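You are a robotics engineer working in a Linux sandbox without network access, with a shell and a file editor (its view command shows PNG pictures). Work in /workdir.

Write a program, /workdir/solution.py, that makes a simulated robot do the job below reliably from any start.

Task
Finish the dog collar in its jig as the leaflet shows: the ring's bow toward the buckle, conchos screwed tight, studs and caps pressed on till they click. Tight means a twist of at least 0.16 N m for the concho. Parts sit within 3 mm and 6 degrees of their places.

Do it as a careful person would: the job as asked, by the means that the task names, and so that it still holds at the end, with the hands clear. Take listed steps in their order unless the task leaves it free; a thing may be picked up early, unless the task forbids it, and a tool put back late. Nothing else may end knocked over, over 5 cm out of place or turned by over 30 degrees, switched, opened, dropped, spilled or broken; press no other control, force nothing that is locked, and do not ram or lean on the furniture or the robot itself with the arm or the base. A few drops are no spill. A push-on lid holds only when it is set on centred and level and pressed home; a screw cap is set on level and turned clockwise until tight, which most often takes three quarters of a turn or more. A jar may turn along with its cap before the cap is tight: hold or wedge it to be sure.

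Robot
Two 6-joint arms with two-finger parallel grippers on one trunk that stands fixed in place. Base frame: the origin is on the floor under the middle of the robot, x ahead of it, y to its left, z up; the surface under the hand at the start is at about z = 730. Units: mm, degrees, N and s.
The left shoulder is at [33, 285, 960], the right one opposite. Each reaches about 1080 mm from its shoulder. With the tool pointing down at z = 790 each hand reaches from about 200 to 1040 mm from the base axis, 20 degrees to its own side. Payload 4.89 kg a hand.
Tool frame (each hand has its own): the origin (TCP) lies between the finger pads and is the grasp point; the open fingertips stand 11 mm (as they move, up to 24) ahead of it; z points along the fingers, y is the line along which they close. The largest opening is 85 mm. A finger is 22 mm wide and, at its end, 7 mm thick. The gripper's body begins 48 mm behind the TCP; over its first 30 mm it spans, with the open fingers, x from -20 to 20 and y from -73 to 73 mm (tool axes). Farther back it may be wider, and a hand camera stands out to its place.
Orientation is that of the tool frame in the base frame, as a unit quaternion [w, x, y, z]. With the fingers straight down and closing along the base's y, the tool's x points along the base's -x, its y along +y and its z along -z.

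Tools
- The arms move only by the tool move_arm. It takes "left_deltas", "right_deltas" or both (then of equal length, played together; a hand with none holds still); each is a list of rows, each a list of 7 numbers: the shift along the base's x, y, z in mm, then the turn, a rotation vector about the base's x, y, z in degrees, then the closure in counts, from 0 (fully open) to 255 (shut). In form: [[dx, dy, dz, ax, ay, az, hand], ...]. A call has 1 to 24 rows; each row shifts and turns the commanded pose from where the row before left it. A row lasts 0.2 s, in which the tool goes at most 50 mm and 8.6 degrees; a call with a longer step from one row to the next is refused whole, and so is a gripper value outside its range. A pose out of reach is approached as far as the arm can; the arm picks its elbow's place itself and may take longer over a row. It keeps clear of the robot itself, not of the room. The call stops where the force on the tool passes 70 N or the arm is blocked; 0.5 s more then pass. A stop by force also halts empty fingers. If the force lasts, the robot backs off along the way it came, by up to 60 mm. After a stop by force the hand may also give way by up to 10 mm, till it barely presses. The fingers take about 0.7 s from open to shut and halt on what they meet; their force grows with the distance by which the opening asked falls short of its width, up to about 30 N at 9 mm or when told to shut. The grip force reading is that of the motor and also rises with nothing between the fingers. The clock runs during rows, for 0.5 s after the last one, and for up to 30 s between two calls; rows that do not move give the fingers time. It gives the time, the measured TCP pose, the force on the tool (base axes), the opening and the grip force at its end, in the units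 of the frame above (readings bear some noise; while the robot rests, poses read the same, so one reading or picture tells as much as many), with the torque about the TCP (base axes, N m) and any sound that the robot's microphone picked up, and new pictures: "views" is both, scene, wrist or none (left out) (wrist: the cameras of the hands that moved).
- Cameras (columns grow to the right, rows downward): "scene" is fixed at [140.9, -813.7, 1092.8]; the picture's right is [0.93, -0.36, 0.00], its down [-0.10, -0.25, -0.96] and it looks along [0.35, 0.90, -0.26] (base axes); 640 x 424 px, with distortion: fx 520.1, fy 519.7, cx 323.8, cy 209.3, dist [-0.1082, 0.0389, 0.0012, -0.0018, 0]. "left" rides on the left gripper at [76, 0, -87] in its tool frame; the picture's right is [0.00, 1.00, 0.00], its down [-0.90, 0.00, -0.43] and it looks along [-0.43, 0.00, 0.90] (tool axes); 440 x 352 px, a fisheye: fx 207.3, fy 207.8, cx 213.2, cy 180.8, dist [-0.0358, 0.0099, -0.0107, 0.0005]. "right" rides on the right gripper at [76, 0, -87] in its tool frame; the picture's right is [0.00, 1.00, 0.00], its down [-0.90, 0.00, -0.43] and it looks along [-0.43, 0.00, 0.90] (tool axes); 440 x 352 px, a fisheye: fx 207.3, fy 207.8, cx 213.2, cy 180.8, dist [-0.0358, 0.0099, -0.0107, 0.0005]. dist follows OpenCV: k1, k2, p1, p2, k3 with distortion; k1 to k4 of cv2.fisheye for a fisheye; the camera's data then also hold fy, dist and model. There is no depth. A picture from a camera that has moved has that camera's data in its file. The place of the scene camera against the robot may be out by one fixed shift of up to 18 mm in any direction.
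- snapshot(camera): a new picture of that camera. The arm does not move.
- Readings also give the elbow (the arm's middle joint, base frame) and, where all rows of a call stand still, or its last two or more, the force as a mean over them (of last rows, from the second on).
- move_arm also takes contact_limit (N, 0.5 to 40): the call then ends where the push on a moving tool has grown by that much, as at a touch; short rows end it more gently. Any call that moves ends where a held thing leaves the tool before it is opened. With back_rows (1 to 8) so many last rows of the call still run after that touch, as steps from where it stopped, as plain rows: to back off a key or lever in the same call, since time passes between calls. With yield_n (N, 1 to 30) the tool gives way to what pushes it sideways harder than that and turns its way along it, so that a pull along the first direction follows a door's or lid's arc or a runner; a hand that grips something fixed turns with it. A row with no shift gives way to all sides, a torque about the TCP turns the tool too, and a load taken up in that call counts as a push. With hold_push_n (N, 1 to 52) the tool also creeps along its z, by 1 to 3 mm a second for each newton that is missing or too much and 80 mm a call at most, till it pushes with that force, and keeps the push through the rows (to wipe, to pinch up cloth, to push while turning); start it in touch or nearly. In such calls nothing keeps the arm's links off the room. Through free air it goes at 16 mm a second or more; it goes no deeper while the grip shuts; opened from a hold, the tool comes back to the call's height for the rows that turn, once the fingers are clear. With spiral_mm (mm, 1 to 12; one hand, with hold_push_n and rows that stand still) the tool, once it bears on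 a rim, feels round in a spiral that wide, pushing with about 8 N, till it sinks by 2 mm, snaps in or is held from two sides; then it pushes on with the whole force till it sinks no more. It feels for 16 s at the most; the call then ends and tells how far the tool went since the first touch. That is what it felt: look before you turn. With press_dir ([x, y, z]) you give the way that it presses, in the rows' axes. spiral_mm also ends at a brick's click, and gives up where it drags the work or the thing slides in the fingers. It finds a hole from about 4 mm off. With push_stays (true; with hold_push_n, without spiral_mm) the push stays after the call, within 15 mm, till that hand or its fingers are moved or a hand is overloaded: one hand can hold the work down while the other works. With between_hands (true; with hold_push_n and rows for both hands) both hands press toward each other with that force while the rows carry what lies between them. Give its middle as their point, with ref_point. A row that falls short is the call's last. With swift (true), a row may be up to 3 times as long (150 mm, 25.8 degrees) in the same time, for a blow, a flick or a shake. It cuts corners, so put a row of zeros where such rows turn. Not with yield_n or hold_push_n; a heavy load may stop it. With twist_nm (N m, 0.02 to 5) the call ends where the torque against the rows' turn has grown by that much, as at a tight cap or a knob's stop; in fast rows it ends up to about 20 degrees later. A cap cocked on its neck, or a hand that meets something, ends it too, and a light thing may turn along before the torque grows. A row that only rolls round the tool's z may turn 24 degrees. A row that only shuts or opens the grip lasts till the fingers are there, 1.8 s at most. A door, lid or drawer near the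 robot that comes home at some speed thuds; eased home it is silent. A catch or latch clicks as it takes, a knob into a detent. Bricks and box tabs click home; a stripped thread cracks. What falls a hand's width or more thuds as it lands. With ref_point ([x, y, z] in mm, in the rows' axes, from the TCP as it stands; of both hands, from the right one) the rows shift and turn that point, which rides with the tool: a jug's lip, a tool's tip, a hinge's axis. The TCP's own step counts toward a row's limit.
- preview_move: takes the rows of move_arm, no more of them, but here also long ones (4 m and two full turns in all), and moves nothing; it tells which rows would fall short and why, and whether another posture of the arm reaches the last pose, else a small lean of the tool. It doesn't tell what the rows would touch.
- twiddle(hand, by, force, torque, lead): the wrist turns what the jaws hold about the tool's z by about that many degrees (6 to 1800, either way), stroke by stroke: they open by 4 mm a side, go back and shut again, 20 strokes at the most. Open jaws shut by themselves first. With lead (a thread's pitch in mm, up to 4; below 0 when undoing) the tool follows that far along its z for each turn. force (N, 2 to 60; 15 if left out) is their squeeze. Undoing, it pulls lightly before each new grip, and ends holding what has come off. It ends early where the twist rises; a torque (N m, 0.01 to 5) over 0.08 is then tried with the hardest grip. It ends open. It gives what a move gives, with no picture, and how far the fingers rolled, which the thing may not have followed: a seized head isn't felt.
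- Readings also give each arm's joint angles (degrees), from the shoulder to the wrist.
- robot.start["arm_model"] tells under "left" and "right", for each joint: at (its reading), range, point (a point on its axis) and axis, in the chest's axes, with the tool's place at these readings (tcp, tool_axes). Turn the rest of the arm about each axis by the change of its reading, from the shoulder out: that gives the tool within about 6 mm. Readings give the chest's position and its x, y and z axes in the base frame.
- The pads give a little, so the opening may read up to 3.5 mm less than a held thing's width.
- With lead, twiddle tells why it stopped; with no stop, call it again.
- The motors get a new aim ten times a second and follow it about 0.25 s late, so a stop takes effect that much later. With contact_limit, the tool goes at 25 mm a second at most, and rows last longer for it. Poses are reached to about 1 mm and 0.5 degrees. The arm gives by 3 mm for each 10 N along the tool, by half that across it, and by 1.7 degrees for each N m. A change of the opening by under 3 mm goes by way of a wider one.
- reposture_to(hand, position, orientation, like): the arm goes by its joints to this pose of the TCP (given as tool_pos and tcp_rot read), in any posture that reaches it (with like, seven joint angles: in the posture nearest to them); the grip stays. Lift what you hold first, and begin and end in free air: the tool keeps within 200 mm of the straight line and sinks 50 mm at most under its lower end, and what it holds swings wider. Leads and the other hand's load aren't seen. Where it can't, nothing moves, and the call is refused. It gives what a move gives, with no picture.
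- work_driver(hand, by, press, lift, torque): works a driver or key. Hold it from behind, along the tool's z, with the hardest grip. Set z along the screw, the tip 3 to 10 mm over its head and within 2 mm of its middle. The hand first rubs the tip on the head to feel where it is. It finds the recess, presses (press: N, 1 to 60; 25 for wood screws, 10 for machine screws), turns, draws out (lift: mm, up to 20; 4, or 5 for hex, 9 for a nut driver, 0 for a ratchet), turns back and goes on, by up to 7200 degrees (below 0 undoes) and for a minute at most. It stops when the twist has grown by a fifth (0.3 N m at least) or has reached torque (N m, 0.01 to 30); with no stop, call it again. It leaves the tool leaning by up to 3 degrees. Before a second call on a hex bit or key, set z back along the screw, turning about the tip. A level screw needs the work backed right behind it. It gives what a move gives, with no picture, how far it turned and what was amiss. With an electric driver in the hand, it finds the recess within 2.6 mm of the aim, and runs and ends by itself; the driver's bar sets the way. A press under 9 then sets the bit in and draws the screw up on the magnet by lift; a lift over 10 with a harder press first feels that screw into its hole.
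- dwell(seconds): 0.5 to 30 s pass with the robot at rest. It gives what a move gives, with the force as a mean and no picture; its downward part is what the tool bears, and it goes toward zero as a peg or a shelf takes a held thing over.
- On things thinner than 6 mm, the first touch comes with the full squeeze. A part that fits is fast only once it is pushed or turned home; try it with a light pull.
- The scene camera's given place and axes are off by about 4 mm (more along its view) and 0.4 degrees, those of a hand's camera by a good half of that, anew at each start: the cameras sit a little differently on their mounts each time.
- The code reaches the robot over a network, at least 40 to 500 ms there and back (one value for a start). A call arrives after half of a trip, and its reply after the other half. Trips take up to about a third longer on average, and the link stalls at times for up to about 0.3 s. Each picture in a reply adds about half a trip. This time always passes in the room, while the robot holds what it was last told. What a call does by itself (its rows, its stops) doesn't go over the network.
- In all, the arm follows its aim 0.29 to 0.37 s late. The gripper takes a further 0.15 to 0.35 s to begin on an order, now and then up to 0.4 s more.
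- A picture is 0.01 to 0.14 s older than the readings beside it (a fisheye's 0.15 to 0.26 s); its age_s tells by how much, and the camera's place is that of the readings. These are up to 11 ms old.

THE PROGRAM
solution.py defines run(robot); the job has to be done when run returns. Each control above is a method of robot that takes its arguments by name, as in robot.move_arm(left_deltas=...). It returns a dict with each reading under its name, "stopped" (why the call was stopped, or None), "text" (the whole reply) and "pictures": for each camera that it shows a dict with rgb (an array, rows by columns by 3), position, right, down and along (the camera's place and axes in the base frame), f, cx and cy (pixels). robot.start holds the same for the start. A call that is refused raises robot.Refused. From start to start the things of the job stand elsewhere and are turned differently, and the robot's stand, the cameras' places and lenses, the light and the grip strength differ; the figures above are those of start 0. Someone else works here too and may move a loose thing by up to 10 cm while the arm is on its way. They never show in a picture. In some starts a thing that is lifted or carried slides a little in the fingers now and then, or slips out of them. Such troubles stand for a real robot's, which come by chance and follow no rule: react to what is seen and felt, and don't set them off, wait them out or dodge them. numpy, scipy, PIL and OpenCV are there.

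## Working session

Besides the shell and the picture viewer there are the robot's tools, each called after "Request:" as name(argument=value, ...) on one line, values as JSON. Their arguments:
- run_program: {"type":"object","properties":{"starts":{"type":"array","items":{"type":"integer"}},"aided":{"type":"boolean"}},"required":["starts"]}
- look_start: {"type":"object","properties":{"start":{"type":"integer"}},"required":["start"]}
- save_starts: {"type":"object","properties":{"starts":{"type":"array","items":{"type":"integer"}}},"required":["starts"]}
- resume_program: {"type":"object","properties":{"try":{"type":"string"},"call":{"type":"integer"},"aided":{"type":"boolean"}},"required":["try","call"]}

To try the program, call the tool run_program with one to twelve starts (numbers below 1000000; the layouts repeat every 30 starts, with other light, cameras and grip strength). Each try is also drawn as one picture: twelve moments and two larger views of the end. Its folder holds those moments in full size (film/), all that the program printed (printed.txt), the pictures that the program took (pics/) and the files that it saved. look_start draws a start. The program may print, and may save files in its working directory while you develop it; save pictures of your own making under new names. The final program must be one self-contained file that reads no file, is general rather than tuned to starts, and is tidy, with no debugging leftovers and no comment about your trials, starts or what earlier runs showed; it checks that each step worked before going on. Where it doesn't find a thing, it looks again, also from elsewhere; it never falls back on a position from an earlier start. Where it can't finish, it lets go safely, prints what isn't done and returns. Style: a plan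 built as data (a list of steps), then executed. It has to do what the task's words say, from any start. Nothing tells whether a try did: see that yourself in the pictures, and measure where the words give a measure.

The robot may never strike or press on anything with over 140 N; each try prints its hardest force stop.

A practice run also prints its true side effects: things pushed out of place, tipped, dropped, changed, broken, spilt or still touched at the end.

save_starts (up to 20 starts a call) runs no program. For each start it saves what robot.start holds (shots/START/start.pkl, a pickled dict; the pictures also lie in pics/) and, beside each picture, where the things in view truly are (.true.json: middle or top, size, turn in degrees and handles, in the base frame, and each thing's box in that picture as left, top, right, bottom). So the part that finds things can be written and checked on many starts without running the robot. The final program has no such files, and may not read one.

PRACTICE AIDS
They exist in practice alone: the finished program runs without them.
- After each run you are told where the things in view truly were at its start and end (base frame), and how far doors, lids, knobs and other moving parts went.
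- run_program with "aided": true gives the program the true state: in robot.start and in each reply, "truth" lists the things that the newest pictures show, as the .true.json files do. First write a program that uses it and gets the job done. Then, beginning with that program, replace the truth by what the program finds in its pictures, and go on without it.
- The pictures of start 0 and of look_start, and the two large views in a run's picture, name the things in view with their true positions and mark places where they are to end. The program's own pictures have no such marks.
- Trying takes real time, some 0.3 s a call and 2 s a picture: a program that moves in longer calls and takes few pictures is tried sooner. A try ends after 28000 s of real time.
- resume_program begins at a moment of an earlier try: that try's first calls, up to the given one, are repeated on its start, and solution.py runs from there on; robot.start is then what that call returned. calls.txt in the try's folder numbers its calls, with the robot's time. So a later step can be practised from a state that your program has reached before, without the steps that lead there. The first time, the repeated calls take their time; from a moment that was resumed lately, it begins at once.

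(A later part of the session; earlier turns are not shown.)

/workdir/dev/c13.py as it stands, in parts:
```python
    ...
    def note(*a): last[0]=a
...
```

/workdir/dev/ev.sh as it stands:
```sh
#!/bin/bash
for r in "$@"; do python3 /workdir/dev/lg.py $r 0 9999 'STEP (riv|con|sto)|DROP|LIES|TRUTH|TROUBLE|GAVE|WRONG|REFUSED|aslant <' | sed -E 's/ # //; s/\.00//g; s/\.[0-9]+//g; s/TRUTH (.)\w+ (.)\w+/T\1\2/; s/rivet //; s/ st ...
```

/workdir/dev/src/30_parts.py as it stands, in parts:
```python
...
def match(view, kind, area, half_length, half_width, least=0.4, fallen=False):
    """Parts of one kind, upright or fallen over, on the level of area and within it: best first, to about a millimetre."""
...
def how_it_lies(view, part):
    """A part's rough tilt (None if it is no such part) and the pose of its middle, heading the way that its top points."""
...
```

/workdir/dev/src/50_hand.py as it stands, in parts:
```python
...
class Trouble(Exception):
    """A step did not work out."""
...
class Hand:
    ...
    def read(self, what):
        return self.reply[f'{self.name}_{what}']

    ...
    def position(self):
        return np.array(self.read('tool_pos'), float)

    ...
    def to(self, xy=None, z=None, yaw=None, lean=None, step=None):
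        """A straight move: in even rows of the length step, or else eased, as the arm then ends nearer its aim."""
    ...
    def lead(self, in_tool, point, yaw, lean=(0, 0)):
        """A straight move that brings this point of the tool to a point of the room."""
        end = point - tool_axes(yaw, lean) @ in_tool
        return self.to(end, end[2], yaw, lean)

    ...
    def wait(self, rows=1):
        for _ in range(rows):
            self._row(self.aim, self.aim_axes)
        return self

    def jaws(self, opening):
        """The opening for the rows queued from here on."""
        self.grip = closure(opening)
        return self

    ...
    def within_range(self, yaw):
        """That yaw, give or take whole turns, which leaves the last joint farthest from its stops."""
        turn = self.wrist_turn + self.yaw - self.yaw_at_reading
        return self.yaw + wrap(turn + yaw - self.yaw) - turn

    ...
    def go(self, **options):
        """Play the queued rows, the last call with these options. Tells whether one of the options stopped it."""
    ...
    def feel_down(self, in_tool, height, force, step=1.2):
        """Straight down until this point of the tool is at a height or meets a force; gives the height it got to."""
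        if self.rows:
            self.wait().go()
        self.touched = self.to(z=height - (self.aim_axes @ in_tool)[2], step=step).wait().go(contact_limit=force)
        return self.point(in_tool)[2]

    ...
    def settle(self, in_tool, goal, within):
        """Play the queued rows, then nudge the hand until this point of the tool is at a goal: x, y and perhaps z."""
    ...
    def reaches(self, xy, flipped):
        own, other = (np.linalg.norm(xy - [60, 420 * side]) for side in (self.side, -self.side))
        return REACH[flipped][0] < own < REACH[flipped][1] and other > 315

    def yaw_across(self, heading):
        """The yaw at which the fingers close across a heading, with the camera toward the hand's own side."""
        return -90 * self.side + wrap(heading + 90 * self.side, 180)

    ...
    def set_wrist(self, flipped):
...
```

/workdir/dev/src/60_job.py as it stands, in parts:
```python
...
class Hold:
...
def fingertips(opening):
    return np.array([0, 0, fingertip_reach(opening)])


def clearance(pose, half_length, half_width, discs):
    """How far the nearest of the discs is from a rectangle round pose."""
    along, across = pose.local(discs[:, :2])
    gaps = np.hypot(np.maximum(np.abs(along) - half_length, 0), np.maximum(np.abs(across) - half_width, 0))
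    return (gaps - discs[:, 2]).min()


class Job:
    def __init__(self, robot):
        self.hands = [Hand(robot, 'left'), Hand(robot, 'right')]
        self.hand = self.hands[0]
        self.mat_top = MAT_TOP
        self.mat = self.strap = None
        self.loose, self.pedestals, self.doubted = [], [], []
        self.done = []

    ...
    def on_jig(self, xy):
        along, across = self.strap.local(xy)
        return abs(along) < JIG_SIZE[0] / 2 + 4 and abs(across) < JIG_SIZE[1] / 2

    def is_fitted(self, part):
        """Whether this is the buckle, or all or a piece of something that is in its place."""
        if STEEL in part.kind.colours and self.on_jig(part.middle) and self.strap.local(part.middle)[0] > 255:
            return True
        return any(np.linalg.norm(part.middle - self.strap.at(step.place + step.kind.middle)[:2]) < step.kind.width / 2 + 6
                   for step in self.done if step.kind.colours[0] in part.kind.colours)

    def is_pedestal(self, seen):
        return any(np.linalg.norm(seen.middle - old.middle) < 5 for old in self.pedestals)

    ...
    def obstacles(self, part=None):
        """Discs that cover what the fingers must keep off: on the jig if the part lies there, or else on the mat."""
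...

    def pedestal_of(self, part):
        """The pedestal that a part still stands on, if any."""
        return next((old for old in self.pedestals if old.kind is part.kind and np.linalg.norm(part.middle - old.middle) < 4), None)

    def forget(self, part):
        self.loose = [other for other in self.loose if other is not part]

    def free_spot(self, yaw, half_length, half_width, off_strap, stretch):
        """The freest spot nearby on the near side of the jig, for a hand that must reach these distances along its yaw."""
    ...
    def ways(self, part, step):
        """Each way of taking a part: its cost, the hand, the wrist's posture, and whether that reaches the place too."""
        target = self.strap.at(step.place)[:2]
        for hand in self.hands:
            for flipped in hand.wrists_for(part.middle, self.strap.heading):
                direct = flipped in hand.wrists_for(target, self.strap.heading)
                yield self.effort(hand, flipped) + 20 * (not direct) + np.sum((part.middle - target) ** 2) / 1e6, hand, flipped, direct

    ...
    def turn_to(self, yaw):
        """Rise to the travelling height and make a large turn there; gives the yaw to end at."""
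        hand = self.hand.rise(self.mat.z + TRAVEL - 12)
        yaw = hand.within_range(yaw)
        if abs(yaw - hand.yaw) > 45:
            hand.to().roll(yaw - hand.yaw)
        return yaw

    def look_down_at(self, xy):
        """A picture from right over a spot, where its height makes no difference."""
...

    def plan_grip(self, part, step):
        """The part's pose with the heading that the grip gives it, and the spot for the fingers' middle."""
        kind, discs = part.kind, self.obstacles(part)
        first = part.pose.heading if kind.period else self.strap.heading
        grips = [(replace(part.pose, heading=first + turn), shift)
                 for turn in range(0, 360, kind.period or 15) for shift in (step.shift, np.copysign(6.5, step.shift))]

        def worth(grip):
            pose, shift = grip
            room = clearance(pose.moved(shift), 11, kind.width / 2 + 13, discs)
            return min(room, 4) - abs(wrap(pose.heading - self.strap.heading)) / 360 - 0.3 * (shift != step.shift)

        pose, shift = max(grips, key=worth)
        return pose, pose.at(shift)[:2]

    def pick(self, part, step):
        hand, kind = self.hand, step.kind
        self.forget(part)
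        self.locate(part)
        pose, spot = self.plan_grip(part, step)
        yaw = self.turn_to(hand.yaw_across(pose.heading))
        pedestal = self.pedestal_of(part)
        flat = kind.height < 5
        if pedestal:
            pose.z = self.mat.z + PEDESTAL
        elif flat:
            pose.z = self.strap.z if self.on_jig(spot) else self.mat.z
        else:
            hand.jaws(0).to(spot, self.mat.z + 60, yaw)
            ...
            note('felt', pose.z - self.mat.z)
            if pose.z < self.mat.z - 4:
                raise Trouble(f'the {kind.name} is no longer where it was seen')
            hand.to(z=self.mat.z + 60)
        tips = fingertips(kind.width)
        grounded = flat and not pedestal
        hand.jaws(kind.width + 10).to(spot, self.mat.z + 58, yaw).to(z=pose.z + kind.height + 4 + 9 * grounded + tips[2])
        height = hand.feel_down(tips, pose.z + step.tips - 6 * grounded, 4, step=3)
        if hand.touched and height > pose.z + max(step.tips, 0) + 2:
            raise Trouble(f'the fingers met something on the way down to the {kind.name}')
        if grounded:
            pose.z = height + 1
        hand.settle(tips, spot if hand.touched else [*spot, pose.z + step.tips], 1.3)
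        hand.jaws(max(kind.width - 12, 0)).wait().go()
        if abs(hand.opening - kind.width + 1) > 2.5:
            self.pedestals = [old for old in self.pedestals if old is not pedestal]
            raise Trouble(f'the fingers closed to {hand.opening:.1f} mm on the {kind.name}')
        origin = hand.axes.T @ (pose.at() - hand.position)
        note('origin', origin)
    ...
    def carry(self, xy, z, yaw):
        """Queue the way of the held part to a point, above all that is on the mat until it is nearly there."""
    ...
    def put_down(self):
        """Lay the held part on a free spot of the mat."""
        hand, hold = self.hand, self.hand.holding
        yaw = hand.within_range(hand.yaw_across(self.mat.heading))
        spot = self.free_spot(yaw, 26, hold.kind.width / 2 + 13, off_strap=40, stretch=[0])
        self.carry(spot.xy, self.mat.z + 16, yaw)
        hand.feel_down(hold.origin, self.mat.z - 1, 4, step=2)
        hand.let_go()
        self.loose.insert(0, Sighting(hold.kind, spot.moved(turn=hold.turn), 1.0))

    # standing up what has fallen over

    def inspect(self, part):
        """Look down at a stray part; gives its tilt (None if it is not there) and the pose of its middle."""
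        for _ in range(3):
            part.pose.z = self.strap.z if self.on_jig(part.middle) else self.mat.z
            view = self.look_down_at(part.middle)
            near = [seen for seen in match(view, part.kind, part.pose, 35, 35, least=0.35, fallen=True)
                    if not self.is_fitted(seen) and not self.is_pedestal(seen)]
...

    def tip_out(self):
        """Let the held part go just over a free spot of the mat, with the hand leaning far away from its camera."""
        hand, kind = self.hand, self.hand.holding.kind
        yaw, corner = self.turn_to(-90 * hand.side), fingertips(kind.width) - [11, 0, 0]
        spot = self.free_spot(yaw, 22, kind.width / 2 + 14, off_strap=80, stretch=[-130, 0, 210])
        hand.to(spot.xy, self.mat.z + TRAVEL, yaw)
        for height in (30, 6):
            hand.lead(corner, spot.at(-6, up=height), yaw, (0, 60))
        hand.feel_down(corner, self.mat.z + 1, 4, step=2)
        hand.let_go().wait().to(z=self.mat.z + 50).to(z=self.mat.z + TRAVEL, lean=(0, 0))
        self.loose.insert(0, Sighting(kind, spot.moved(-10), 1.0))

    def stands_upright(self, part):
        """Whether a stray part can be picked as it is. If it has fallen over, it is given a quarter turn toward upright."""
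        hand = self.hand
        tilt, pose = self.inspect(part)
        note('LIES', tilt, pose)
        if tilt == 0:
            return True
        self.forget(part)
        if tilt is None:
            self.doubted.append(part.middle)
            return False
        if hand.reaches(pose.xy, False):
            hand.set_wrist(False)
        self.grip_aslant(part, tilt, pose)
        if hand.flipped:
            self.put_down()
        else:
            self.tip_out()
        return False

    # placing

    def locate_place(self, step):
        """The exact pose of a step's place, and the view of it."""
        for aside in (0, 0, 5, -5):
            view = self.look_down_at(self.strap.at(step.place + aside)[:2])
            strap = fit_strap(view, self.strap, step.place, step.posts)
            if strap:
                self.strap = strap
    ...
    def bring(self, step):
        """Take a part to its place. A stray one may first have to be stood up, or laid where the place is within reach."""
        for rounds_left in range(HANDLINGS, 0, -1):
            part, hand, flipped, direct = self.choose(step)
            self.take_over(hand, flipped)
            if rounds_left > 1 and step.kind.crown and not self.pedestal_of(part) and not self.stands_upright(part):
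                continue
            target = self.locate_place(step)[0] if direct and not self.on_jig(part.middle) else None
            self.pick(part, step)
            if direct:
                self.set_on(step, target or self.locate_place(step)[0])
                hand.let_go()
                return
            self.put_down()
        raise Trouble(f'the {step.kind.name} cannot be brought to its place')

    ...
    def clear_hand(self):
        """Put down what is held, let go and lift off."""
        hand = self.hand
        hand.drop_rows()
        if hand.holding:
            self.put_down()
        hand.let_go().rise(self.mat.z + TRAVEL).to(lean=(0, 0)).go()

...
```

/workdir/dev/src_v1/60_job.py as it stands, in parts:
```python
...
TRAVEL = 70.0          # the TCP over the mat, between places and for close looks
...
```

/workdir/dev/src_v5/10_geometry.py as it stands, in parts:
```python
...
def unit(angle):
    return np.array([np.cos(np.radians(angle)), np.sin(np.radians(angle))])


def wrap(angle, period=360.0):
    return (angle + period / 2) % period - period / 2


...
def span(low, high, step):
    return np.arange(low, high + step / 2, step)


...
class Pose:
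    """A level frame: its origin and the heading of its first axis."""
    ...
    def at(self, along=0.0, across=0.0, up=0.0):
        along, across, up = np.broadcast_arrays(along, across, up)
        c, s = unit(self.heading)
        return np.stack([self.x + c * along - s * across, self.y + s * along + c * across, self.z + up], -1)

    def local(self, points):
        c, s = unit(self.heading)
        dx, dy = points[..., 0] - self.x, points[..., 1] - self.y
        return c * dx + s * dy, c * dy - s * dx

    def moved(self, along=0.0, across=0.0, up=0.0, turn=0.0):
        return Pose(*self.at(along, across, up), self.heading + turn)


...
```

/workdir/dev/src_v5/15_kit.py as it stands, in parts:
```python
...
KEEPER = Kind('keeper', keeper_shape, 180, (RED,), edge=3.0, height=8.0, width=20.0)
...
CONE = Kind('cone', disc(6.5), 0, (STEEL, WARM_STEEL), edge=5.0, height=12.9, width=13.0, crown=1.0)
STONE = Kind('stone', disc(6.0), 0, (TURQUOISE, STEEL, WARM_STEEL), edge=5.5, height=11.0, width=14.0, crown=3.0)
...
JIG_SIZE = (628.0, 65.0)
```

```bash
cd /workdir; python3 - <<'E'
p='dev/src/60_job.py'
s=open(p).read()
def rep(a,b):
    global s
    assert s.count(a)==1,(s.count(a),a)
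    s=s.replace(a,b)
rep("""        self.loose, self.pedestals, self.doubted = [], [], []
""","""        self.loose, self.pedestals, self.doubted, self.blocked = [], [], [], []
""")
rep('''    def pedestal_of(self, part):''','''    def room_for(self, fingers, half_length, size, discs):
        """The room for fingers that are opened for a thing of some size: 4 is ample; less where they have met something."""
        met = sum(np.linalg.norm(old.xy - fingers.xy) < 14 and abs(wrap(old.heading - fingers.heading, 180)) < 20 for old in self.blocked)
        return min(clearance(fingers, half_length, size / 2 + 13, discs), 4) - 4 * met

    def pedestal_of(self, part):''')
i=s.index('    def plan_grip('); j=s.index('    def pick(')
s=s[:i]+'''    def plan_grip(self, part, step):
        """The room for the best grip, the part's pose with the heading that it gives it, and the fingers' shift from there."""
        kind, discs = part.kind, self.obstacles(part)
        first = part.pose.heading if kind.period else self.strap.heading
        poses = [replace(part.pose, heading=first + turn) for turn in range(0, 360, kind.period or 15)]
        grips = [(self.room_for(pose.moved(shift), 11, kind.width, discs), pose, shift)
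                 for pose in poses for shift in (step.shift, np.copysign(6.5, step.shift))]

        def worth(grip):
            room, pose, shift = grip
            return room - abs(wrap(pose.heading - self.strap.heading)) / 360 - 0.3 * (shift != step.shift)

        return max(grips, key=worth)

'''+s[j:]
rep("""        pose, spot = self.plan_grip(part, step)
""","""        _, pose, shift = self.plan_grip(part, step)
        spot = pose.at(shift)[:2]
""")
rep("""        if hand.touched and height > pose.z + max(step.tips, 0) + 2:
""","""        if hand.touched and height > pose.z + max(step.tips, 0) + 2:
            self.blocked.append(pose.moved(shift))
""")
rep("""        spot = self.free_spot(yaw, 26, hold.kind.width / 2 + 13, off_strap=40, stretch=[0])""",
"""        spot = self.free_spot(yaw, 26, max(hold.kind.width, hold.opening) / 2 + 13, off_strap=40, stretch=[0])""")
i=s.index('    # standing up what has fallen over'); j=s.index('    def tip_out(')
s=s[:i]+'''    # parts that have strayed

    def inspect(self, part):
        """Look down at a stray part; gives its tilt (None if it is not there) and the pose of its middle."""
        fallen = part.kind.crown > 0
        for _ in range(3):
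            part.pose.z = self.strap.z if self.on_jig(part.middle) else self.mat.z
            view = self.look_down_at(part.middle)
            near = [seen for seen in match(view, part.kind, part.pose, 35, 35, least=0.35, fallen=fallen)
                    if not self.is_fitted(seen) and not (fallen and self.is_pedestal(seen))]
            if not near:
                break
            part.pose = min(near, key=lambda seen: np.linalg.norm(seen.middle - part.middle) - 40 * seen.score).pose
            note('near', near)
            if np.linalg.norm(part.middle - view.position[:2]) < 6:
                part.pose.z = self.strap.z if self.on_jig(part.middle) else self.mat.z
                return how_it_lies(view, part) if fallen else (0, part.pose.moved(part.kind.middle))
        return None, part.pose

    def leans_on_jig(self, part):
        walls = self.strap.at(span(-308, 308, 2)[:, None], [-JIG_SIZE[1] / 2, JIG_SIZE[1] / 2])
        return not self.on_jig(part.middle) and part.kind.shape(*part.pose.local(walls)).min() < 2

    def plan_aslant(self, part, tilt, pose):
        """The room, the spot and the lean for gripping a fallen part with the fingers' corners.

        Where it can, the hand leans the way that the part's top points.
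        """
        hand, kind, discs = self.hand, part.kind, self.obstacles(part)
        spots = [pose.moved(turn=turn).moved(0.35 * kind.width if tilt == 90 else 6.0) for turn in span(-180, 165, 15)]
        grips = [(self.room_for(spot.moved(-11), 11, kind.width, discs), spot, 0) for spot in spots]
        grips += [(self.room_for(spot.moved(-4.5), 14.5, kind.width, discs), spot, -30)
                  for spot in spots if not hand.flipped and hand.reaches(spot.at(125)[:2], False)]

        def worth(grip):
            room, spot, lean = grip
            turn = abs(spot.heading - pose.heading)
            return min(room, 3) + bool(lean) - turn / 200 - 3 * (turn > 20 and tilt < 180)

        return max(grips, key=worth)

    def seize(self, part, spot, lean, size):
        """Grip a part right down at the ground, with the fingers' corners on the camera's side at a spot, and lift it."""
        hand, kind, ground = self.hand, part.kind, part.pose.z
        yaw, corner = self.turn_to(spot.heading + 180), fingertips(kind.width) + [11, 0, 0]
        hand.jaws(size + 10)
        for height in (self.mat.z + 48, min(ground + kind.width + 4, self.mat.z + 48)):
            hand.lead(corner, [*spot.xy, height], yaw, (0, lean))
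        if hand.feel_down(corner, ground + 0.7, 4, step=2.5) > ground + 4.5:
            self.blocked.append(spot.moved(-8))
            raise Trouble(f'the fingers met something on the way down to the stray {kind.name}')
        hand.settle(corner, spot.xy if hand.touched else [*spot.xy, ground + 0.7], 1.2)
        hand.jaws(0).wait().go()
        if hand.opening < 5:
            raise Trouble(f'the fingers missed the stray {kind.name}')
        hand.holding = Hold(kind, hand.opening, corner + [spot.local(part.middle)[0], 0, 0])
        hand.to(z=self.mat.z + TRAVEL).to(lean=(0, 0))

    def pull_clear(self, part):
        """Take a part that lies or leans against something by any grip that there is room for, and lay it on a free spot."""
        kind, discs = part.kind, self.obstacles(part)
        cells = np.stack(np.meshgrid(span(-40, 40, 1), span(-40, 40, 1)), -1)
        cells = cells[kind.shape(cells[..., 0], cells[..., 1]) < 0]
        grips = []
        for heading in span(90, 255, 15):
            middle = Pose(*part.middle, part.pose.z, self.strap.heading + wrap(heading - 90, 180))
            middle.heading = 180 + wrap(middle.heading, 180)
            size = 2 * np.abs(middle.local(part.pose.at(*cells.T))[1]).max() + 3
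            grips += [(min(self.room_for(middle.moved(shift), 11, size, discs), 3) - abs(shift) / 3 - size / 50, middle.moved(shift + 11), size)
                      for shift in span(-9, 9, 1)]
        worth, spot, size = max(grips, key=lambda grip: grip[0])
        note('PULL', spot, size, worth)
        self.seize(part, spot, 0, size)
        self.put_down()

'''+s[j:]
i=s.index('    def stands_upright('); j=s.index('    # placing')
print(s[i:j])
s=s[:i]+'''    def is_ready(self, part, step):
        """Whether a stray part can be picked as it is. If not, it is pulled clear or given a quarter turn toward upright."""
        hand = self.hand
        self.forget(part)
        tilt, pose = self.inspect(part)
        note('LIES', tilt, pose, self.strap.local(part.middle))
        if tilt is None:
            self.doubted.append(part.middle)
            return False
        if tilt and hand.reaches(pose.xy, False):
            hand.set_wrist(False)
        room, *grip = self.plan_aslant(part, tilt, pose) if tilt else self.plan_grip(part, step)
        note('aslant', *grip, room)
        if room < 0 or self.leans_on_jig(part):
            self.pull_clear(part)
        elif tilt:
            self.seize(part, *grip, part.kind.width)
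            self.put_down() if hand.flipped else self.tip_out()
        else:
            return True
        return False

'''+s[j:]
rep("""            if rounds_left > 1 and step.kind.crown and not self.pedestal_of(part) and not self.stands_upright(part):""",
"""            if rounds_left > 1 and not self.pedestal_of(part) and not self.is_ready(part, step):""")
rep("""        for hand in self.hands:
            hand.heard = ''
""","""        self.blocked = []
        for hand in self.hands:
            hand.heard = ''
""")
open(p,'w').write(s)
E
cat > dev/exp8.py <<'E'


# ======== drops at the jig's wall
import random
_rng = random.Random()
_state = {'drop': False}
_pick = Job.pick
def _pick2(self, part, step):
    _pick(self, part, step)
    if _state['drop']:
        _state['drop'] = False
        hand, kind = self.hand, step.kind
        side = np.sign(self.strap.local(self.mat.xy)[1])
        gap = _rng.uniform(0, kind.width / 2 * 0.9) if kind is not KEEPER else _rng.uniform(0, 12)
        yaw = hand.within_range(hand.yaw_across(self.strap.heading) + (_rng.uniform(-50, 50) if kind.period else 0))
        xy = self.strap.at(step.place + _rng.uniform(-30, 30), side * (32.5 + gap))[:2] - kind.middle * unit(yaw + hand.holding.turn)
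        note('DROP', xy, gap, yaw)
        self.carry(xy, self.mat.z + 30, yaw); hand.wait().go()
        hand.jaws(step.kind.width + 14).wait(2).to(z=self.mat.z + 100).jaws(0).wait(3).go()
Job.pick = _pick2
_inspect = Job.inspect
def _inspect2(self, part):
    try:
        return _inspect(self, part)
    finally:
        T = sorted(self.hand.reply.get('truth') or [], key=lambda t: np.linalg.norm(np.array(t['centre'][:2]) - part.middle))[:1]
        note('TRUTH', self.hand.name, self.hand.flipped, [(t['name'], t['centre'], t.get('tilt')) for t in T])
Job.inspect = _inspect2
_do = Job.do
def _do2(self, step):
    if step.kind in (CONE, STONE) and step.place in (-36, -164, 64, -64): return
    _state['drop'] = _rng.random() < PDROP
    try: _do(self, step)
    except Trouble as t:
        note('GAVEUP', str(t)); self.clear_hand(); self.done.append(step)
Job.do = _do2
Job.screw_tight = lambda self, step: None
PDROP = 1.0
ATTEMPTS = 5
LIMIT = 4000
E
sed -i "s/STEP (riv|con|sto)|DROP/STEP|PULL|DROP/" dev/ev.sh; dev/build.sh exp8.py
```

```text
    def stands_upright(self, part):
        """Whether a stray part can be picked as it is. If it has fallen over, it is given a quarter turn toward upright."""
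        hand = self.hand
        tilt, pose = self.inspect(part)
        note('LIES', tilt, pose)
        if tilt == 0:
            return True
        self.forget(part)
        if tilt is None:
            self.doubted.append(part.middle)
            return False
        if hand.reaches(pose.xy, False):
            hand.set_wrist(False)
        self.grip_aslant(part, tilt, pose)
        if hand.flipped:
            self.put_down()
        else:
            self.tip_out()
        return False


1456 ../solution.py
```

```bash
cd /workdir; python3 - <<'E'
p='dev/src/60_job.py'
s=open(p).read()
a=s[s.index("        for heading in span(90, 255, 15):"):s.index("            size = 2 * np.abs")]
s=s.replace(a,"""        for turn in span(0, 165, 15):
            middle = Pose(*part.middle, part.pose.z, 180 + wrap(self.strap.heading + turn, 180))
""")
open(p,'w').write(s)
E
dev/build.sh exp8.py
```

```text
1455 ../solution.py
```

Request:
run_program(starts=[656,607,613,640], aided=true)

```text
start 656: the program ran to its end; ended at 1376 s after 450 calls; force stops 0; side effects: none; picture: runs/036_start656/film.png
truly, at the start (base frame, mm): dee ring middle [440.0, 231.0, 755.0], turned -90.0 degrees; ring keeper middle [370.0, 226.0, 757.0], turned -90.0 degrees; leather rosette middle [440.0, -54.0, 754.0], turned -90.0 degrees; leather rosette middle [440.0, -124.0, 754.0], turned -90.0 degrees; leather rosette middle [440.0, -194.0, 754.0], turned -90.0 degrees; rivet cap middle [440.0, 156.0, 757.0], turned -90.0 degrees; rivet cap middle [370.0, 156.0, 757.0], turned -90.0 degrees; cone stud middle [440.0, 86.0, 759.0], turned -90.0 degrees; cone stud middle [370.0, 86.0, 759.0], turned -90.0 degrees; cone stud middle [440.0, 16.0, 759.0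], turned -90.0 degrees; cone stud middle [370.0, 16.0, 759.0], turned -90.0 degrees; concho middle [370.0, -54.0, 758.0], turned -90.0 degrees; concho middle [370.0, -124.0, 758.0], turned -90.0 degrees; concho middle [370.0, -194.0, 758.0], turned -90.0 degrees; turquoise stud middle [440.0, -264.0, 758.0], turned -90.0 degrees; turquoise stud middle [370.0, -264.0, 758.0], turned -90.0 degrees
truly, at the end (base frame, mm): dee ring middle [537.0, 169.0, 764.0], turned -91.0 degrees; ring keeper middle [536.0, 153.0, 765.0], turned -90.0 degrees; leather rosette middle [536.0, 43.0, 763.0], turned -179.0 degrees; leather rosette middle [536.0, -57.0, 763.0], turned -177.0 degrees; leather rosette middle [536.0, -157.0, 763.0], turned -179.0 degrees; rivet cap middle [536.0, 138.0, 769.0], turned -73.0 degrees; rivet cap middle [536.0, 169.0, 769.0], turned -90.0 degrees; cone stud middle [536.0, 108.0, 768.0], turned -90.0 degrees; cone stud middle [478.0, -11.0, 750.0], turned -47.0 degrees; cone stud middle [440.0, 16.0, 759.0], turned -90.0 degrees; cone stud middle [536.0, -20.0, 768.0], turned -89.0 degrees; concho middle [536.0, 44.0, 772.0], turned -177.0 degrees; concho middle [536.0, -56.0, 772.0], turned -14.0 degrees; concho middle [536.0, -156.0, 772.0], turned -78.0 degrees; turquoise stud middle [536.0, 80.0, 767.0], turned -89.0 degrees; turquoise stud middle [483.0, 105.0, 752.0], turned 5.0 degrees
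ring at +210 mm: the ring slipped out of the fingers
keeper at +210 mm: the keeper slipped out of the fingers
rivet cap at +225.5 mm: the rivet cap slipped out of the fingers
rivet cap at +194.5 mm: the rivet cap slipped out of the fingers
rosette at +100 mm: the rosette slipped out of the fingers
rosette at +0 mm: the rosette slipped out of the fingers
rosette at -100 mm: the rosette slipped out of the fingers
concho at +100 mm: the concho slipped out of the fingers
concho at +0 mm: the concho slipped out of the fingers
concho at -100 mm: the concho slipped out of the fingers
concho at -100 mm: the concho slipped out of the fingers
cone at +164 mm: the cone slipped out of the fingers
cone at +36 mm: the cone slipped out of the fingers
stone at +136 mm: the stone slipped out of the fingers
stone at -136 mm: the stone slipped out of the fingers
The collar is finished.

start 607: the program ran to its end; ended at 1874 s after 562 calls; force stops 1, the hardest at 70 N; side effects: none; picture: runs/036_start607/film.png
truly, at the start (base frame, mm): dee ring middle [340.0, 331.0, 755.0], turned -90.0 degrees; ring keeper middle [270.0, 326.0, 757.0], turned -90.0 degrees; leather rosette middle [340.0, 46.0, 754.0], turned -90.0 degrees; leather rosette middle [340.0, -24.0, 754.0], turned -90.0 degrees; leather rosette middle [340.0, -94.0, 754.0], turned -90.0 degrees; rivet cap middle [340.0, 256.0, 757.0], turned -90.0 degrees; rivet cap middle [270.0, 256.0, 757.0], turned -90.0 degrees; cone stud middle [340.0, 186.0, 759.0], turned -90.0 degrees; cone stud middle [270.0, 186.0, 759.0], turned -90.0 degrees; cone stud middle [340.0, 116.0, 759.0], turned -90.0 degrees; cone stud middle [270.0, 116.0, 759.0], turned -90.0 degrees; concho middle [270.0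, 46.0, 758.0], turned -90.0 degrees; concho middle [270.0, -24.0, 758.0], turned -90.0 degrees; concho middle [270.0, -94.0, 758.0], turned -90.0 degrees; turquoise stud middle [340.0, -164.0, 758.0], turned -90.0 degrees; turquoise stud middle [270.0, -164.0, 758.0], turned -90.0 degrees
truly, at the end (base frame, mm): dee ring middle [435.0, 272.0, 764.0], turned -92.0 degrees; ring keeper middle [436.0, 257.0, 765.0], turned -90.0 degrees; leather rosette middle [436.0, 147.0, 763.0], turned 124.0 degrees; leather rosette middle [436.0, 47.0, 763.0], turned 179.0 degrees; leather rosette middle [436.0, -53.0, 763.0], turned 180.0 degrees; rivet cap middle [435.0, 273.0, 769.0], turned -107.0 degrees; rivet cap middle [435.0, 242.0, 769.0], turned -90.0 degrees; cone stud middle [306.0, 85.0, 751.0], turned 7.0 degrees; cone stud middle [435.0, 211.0, 768.0], turned -91.0 degrees; cone stud middle [435.0, 83.0, 768.0], turned -90.0 degrees; cone stud middle [390.0, 63.0, 750.0], turned -89.0 degrees; concho middle [435.0, 47.0, 772.0], turned -101.0 degrees; concho middle [435.0, -53.0, 772.0], turned -9.0 degrees; concho middle [358.0, 173.0, 751.0], turned 24.0 degrees; turquoise stud middle [435.0, 183.0, 767.0], turned -90.0 degrees; turquoise stud middle [388.0, 188.0, 750.0], turned -81.0 degrees
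ring at +210 mm: the ring slipped out of the fingers
ring at +210 mm: the left arm did not get there: stopped in row 1 (left hand): the force on the tool passed its limit at 70 N (the readings are from after the stop); the commanded pose is now the measured one
keeper at +210 mm: the keeper slipped out of the fingers
keeper at +210 mm: the keeper at +210 mm does not go over its post
keeper at +210 mm: the keeper is no longer where it was seen
rivet cap at +225.5 mm: the rivet cap slipped out of the fingers
rivet cap at +194.5 mm: the rivet cap slipped out of the fingers
rosette at +100 mm: the rosette slipped out of the fingers
rosette at +0 mm: the rosette slipped out of the fingers
rosette at -100 mm: the rosette slipped out of the fingers
concho at +100 mm: the concho slipped out of the fingers
concho at +100 mm: the left arm did not get there: out of reach
concho at +100 mm: the left arm did not get there: out of reach
concho at +100 mm: the left arm did not get there: out of reach
concho at +100 mm: the left arm did not get there: out of reach
concho at +0 mm: the concho slipped out of the fingers
concho at -100 mm: the concho slipped out of the fingers
concho at -100 mm: the left arm did not get there: out of reach
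cone at +164 mm: the cone slipped out of the fingers
cone at +36 mm: the cone slipped out of the fingers
stone at +136 mm: the stone slipped out of the fingers
stone at -136 mm: the stone slipped out of the fingers
The collar is finished.

start 613: the program ran to its end; ended at 1520 s after 477 calls; force stops 0; side effects: none; picture: runs/036_start613/film.png
truly, at the start (base frame, mm): dee ring middle [390.0, 331.0, 755.0], turned -90.0 degrees; ring keeper middle [320.0, 326.0, 757.0], turned -90.0 degrees; leather rosette middle [390.0, 46.0, 754.0], turned -90.0 degrees; leather rosette middle [390.0, -24.0, 754.0], turned -90.0 degrees; leather rosette middle [390.0, -94.0, 754.0], turned -90.0 degrees; rivet cap middle [390.0, 256.0, 757.0], turned -90.0 degrees; rivet cap middle [320.0, 256.0, 757.0], turned -90.0 degrees; cone stud middle [390.0, 186.0, 759.0], turned -90.0 degrees; cone stud middle [320.0, 186.0, 759.0], turned -90.0 degrees; cone stud middle [390.0, 116.0, 759.0], turned -90.0 degrees; cone stud middle [320.0, 116.0, 759.0], turned -90.0 degrees; concho middle [320.0, 46.0, 758.0], turned -90.0 degrees; concho middle [320.0, -24.0, 758.0], turned -90.0 degrees; concho middle [320.0, -94.0, 758.0], turned -90.0 degrees; turquoise stud middle [390.0, -164.0, 758.0], turned -90.0 degrees; turquoise stud middle [320.0, -164.0, 758.0], turned -90.0 degrees
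truly, at the end (base frame, mm): dee ring middle [487.0, 272.0, 764.0], turned -92.0 degrees; ring keeper middle [434.0, 252.0, 753.0], turned -71.0 degrees; leather rosette middle [486.0, 146.0, 763.0], turned -179.0 degrees; leather rosette middle [486.0, 46.0, 763.0], turned -163.0 degrees; leather rosette middle [486.0, -54.0, 763.0], turned 180.0 degrees; rivet cap middle [443.0, 271.0, 751.0], turned -90.0 degrees; rivet cap middle [444.0, 256.0, 749.0], turned -75.0 degrees; cone stud middle [433.0, 92.0, 750.0], turned -72.0 degrees; cone stud middle [486.0, 210.0, 768.0], turned -89.0 degrees; cone stud middle [486.0, 82.0, 768.0], turned -90.0 degrees; cone stud middle [320.0, 116.0, 759.0], turned -90.0 degrees; concho middle [486.0, 146.0, 772.0], turned 172.0 degrees; concho middle [486.0, 46.0, 772.0], turned -175.0 degrees; concho middle [485.0, -54.0, 772.0], turned -56.0 degrees; turquoise stud middle [390.0, -164.0, 758.0], turned -90.0 degrees; turquoise stud middle [486.0, 182.0, 767.0], turned -152.0 degrees
ring at +210 mm: the ring slipped out of the fingers
keeper at +210 mm: the keeper slipped out of the fingers
keeper at +210 mm: no loose keeper is in sight
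keeper at +210 mm: no loose keeper is in sight
keeper at +210 mm: no loose keeper is in sight
keeper at +210 mm: no loose keeper is in sight
rivet cap at +225.5 mm: the rivet cap slipped out of the fingers
rivet cap at +225.5 mm: the left arm did not get there: out of reach
rivet cap at +225.5 mm: the fingers missed the stray rivet cap
rivet cap at +225.5 mm: the fingers missed the stray rivet cap
rivet cap at +225.5 mm: the fingers missed the stray rivet cap
rivet cap at +194.5 mm: the rivet cap slipped out of the fingers
rivet cap at +194.5 mm: the fingers met something on the way down to the stray rivet cap
rivet cap at +194.5 mm: the fingers missed the stray rivet cap
rivet cap at +194.5 mm: the fingers missed the stray rivet cap
rivet cap at +194.5 mm: the fingers missed the stray rivet cap
rosette at +100 mm: the rosette slipped out of the fingers
rosette at +0 mm: the rosette slipped out of the fingers
rosette at -100 mm: the rosette slipped out of the fingers
concho at +100 mm: the concho slipped out of the fingers
concho at +0 mm: the concho slipped out of the fingers
concho at -100 mm: the concho slipped out of the fingers
cone at +164 mm: the cone slipped out of the fingers
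cone at +36 mm: the cone slipped out of the fingers
stone at +136 mm: the stone slipped out of the fingers
stone at -136 mm: the stone slipped out of the fingers
Stopped: the rivet caps are not to be made out. Not done: cone at -36 mm, cone at -164 mm, stone at +64 mm, stone at -64 mm

start 640: the program ran to its end; ended at 2103 s after 648 calls; force stops 1, the hardest at 70 N; side effects: none; picture: runs/036_start640/film.png
truly, at the start (base frame, mm): dee ring middle [340.0, 381.0, 755.0], turned -90.0 degrees; ring keeper middle [270.0, 376.0, 757.0], turned -90.0 degrees; leather rosette middle [340.0, 96.0, 754.0], turned -90.0 degrees; leather rosette middle [340.0, 26.0, 754.0], turned -90.0 degrees; leather rosette middle [340.0, -44.0, 754.0], turned -90.0 degrees; rivet cap middle [340.0, 306.0, 757.0], turned -90.0 degrees; rivet cap middle [270.0, 306.0, 757.0], turned -90.0 degrees; cone stud middle [340.0, 236.0, 759.0], turned -90.0 degrees; cone stud middle [270.0, 236.0, 759.0], turned -90.0 degrees; cone stud middle [340.0, 166.0, 759.0], turned -90.0 degrees; cone stud middle [270.0, 166.0, 759.0], turned -90.0 degrees; concho middle [270.0, 96.0, 758.0], turned -90.0 degrees; concho middle [270.0, 26.0, 758.0], turned -90.0 degrees; concho middle [270.0, -44.0, 758.0], turned -90.0 degrees; turquoise stud middle [340.0, -114.0, 758.0], turned -90.0 degrees; turquoise stud middle [270.0, -114.0, 758.0], turned -90.0 degrees
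truly, at the end (base frame, mm): dee ring middle [494.0, 400.0, 747.0], turned 2.0 degrees; ring keeper middle [435.0, 307.0, 765.0], turned -90.0 degrees; leather rosette middle [436.0, 197.0, 763.0], turned 135.0 degrees; leather rosette middle [435.0, 97.0, 763.0], turned 135.0 degrees; leather rosette middle [435.0, -3.0, 763.0], turned -180.0 degrees; rivet cap middle [435.0, 322.0, 769.0], turned -90.0 degrees; rivet cap middle [435.0, 291.0, 769.0], turned -92.0 degrees; cone stud middle [435.0, 261.0, 768.0], turned -92.0 degrees; cone stud middle [435.0, 133.0, 768.0], turned -18.0 degrees; cone stud middle [303.0, 58.0, 751.0], turned -10.0 degrees; cone stud middle [306.0, 4.0, 751.0], turned 99.0 degrees; concho middle [435.0, 197.0, 772.0], turned 138.0 degrees; concho middle [435.0, -3.0, 772.0], turned 148.0 degrees; concho middle [435.0, 97.0, 772.0], turned -90.0 degrees; turquoise stud middle [340.0, -114.0, 758.0], turned -90.0 degrees; turquoise stud middle [435.0, 233.0, 767.0], turned 18.0 degrees
ring at +210 mm: the ring slipped out of the fingers
ring at +210 mm: the fingers met something on the way down to the ring
ring at +210 mm: the fingers missed the stray ring
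ring at +210 mm: no loose ring is in sight
ring at +210 mm: no loose ring is in sight
keeper at +210 mm: the left wrist could not be turned over
keeper at +210 mm: the keeper slipped out of the fingers
keeper at +210 mm: the left arm did not get there: stopped in row 1 (left hand): the force on the tool passed its limit at 70 N (the readings are from after the stop); the commanded pose is now the measured one
rivet cap at +225.5 mm: the rivet cap slipped out of the fingers
rivet cap at +194.5 mm: the rivet cap slipped out of the fingers
rosette at +100 mm: the rosette slipped out of the fingers
rosette at +100 mm: the fingers met something on the way down to the rosette
rosette at +0 mm: the rosette slipped out of the fingers
rosette at -100 mm: the rosette slipped out of the fingers
concho at +100 mm: the concho slipped out of the fingers
concho at +0 mm: the concho slipped out of the fingers
concho at +0 mm: the concho at +0 mm does not go over its post
concho at -100 mm: the concho slipped out of the fingers
cone at +164 mm: the cone slipped out of the fingers
cone at +164 mm: the left arm did not get there: out of reach
cone at +36 mm: the cone slipped out of the fingers
cone at +36 mm: the cone is not where it was seen
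cone at +36 mm: the left arm did not get there: out of reach
stone at +136 mm: the stone slipped out of the fingers
stone at -136 mm: the stone slipped out of the fingers
Stopped: the ring is not to be seen at its place. Not done: cone at -36 mm, cone at -164 mm, stone at +64 mm, stone at -64 mm
```

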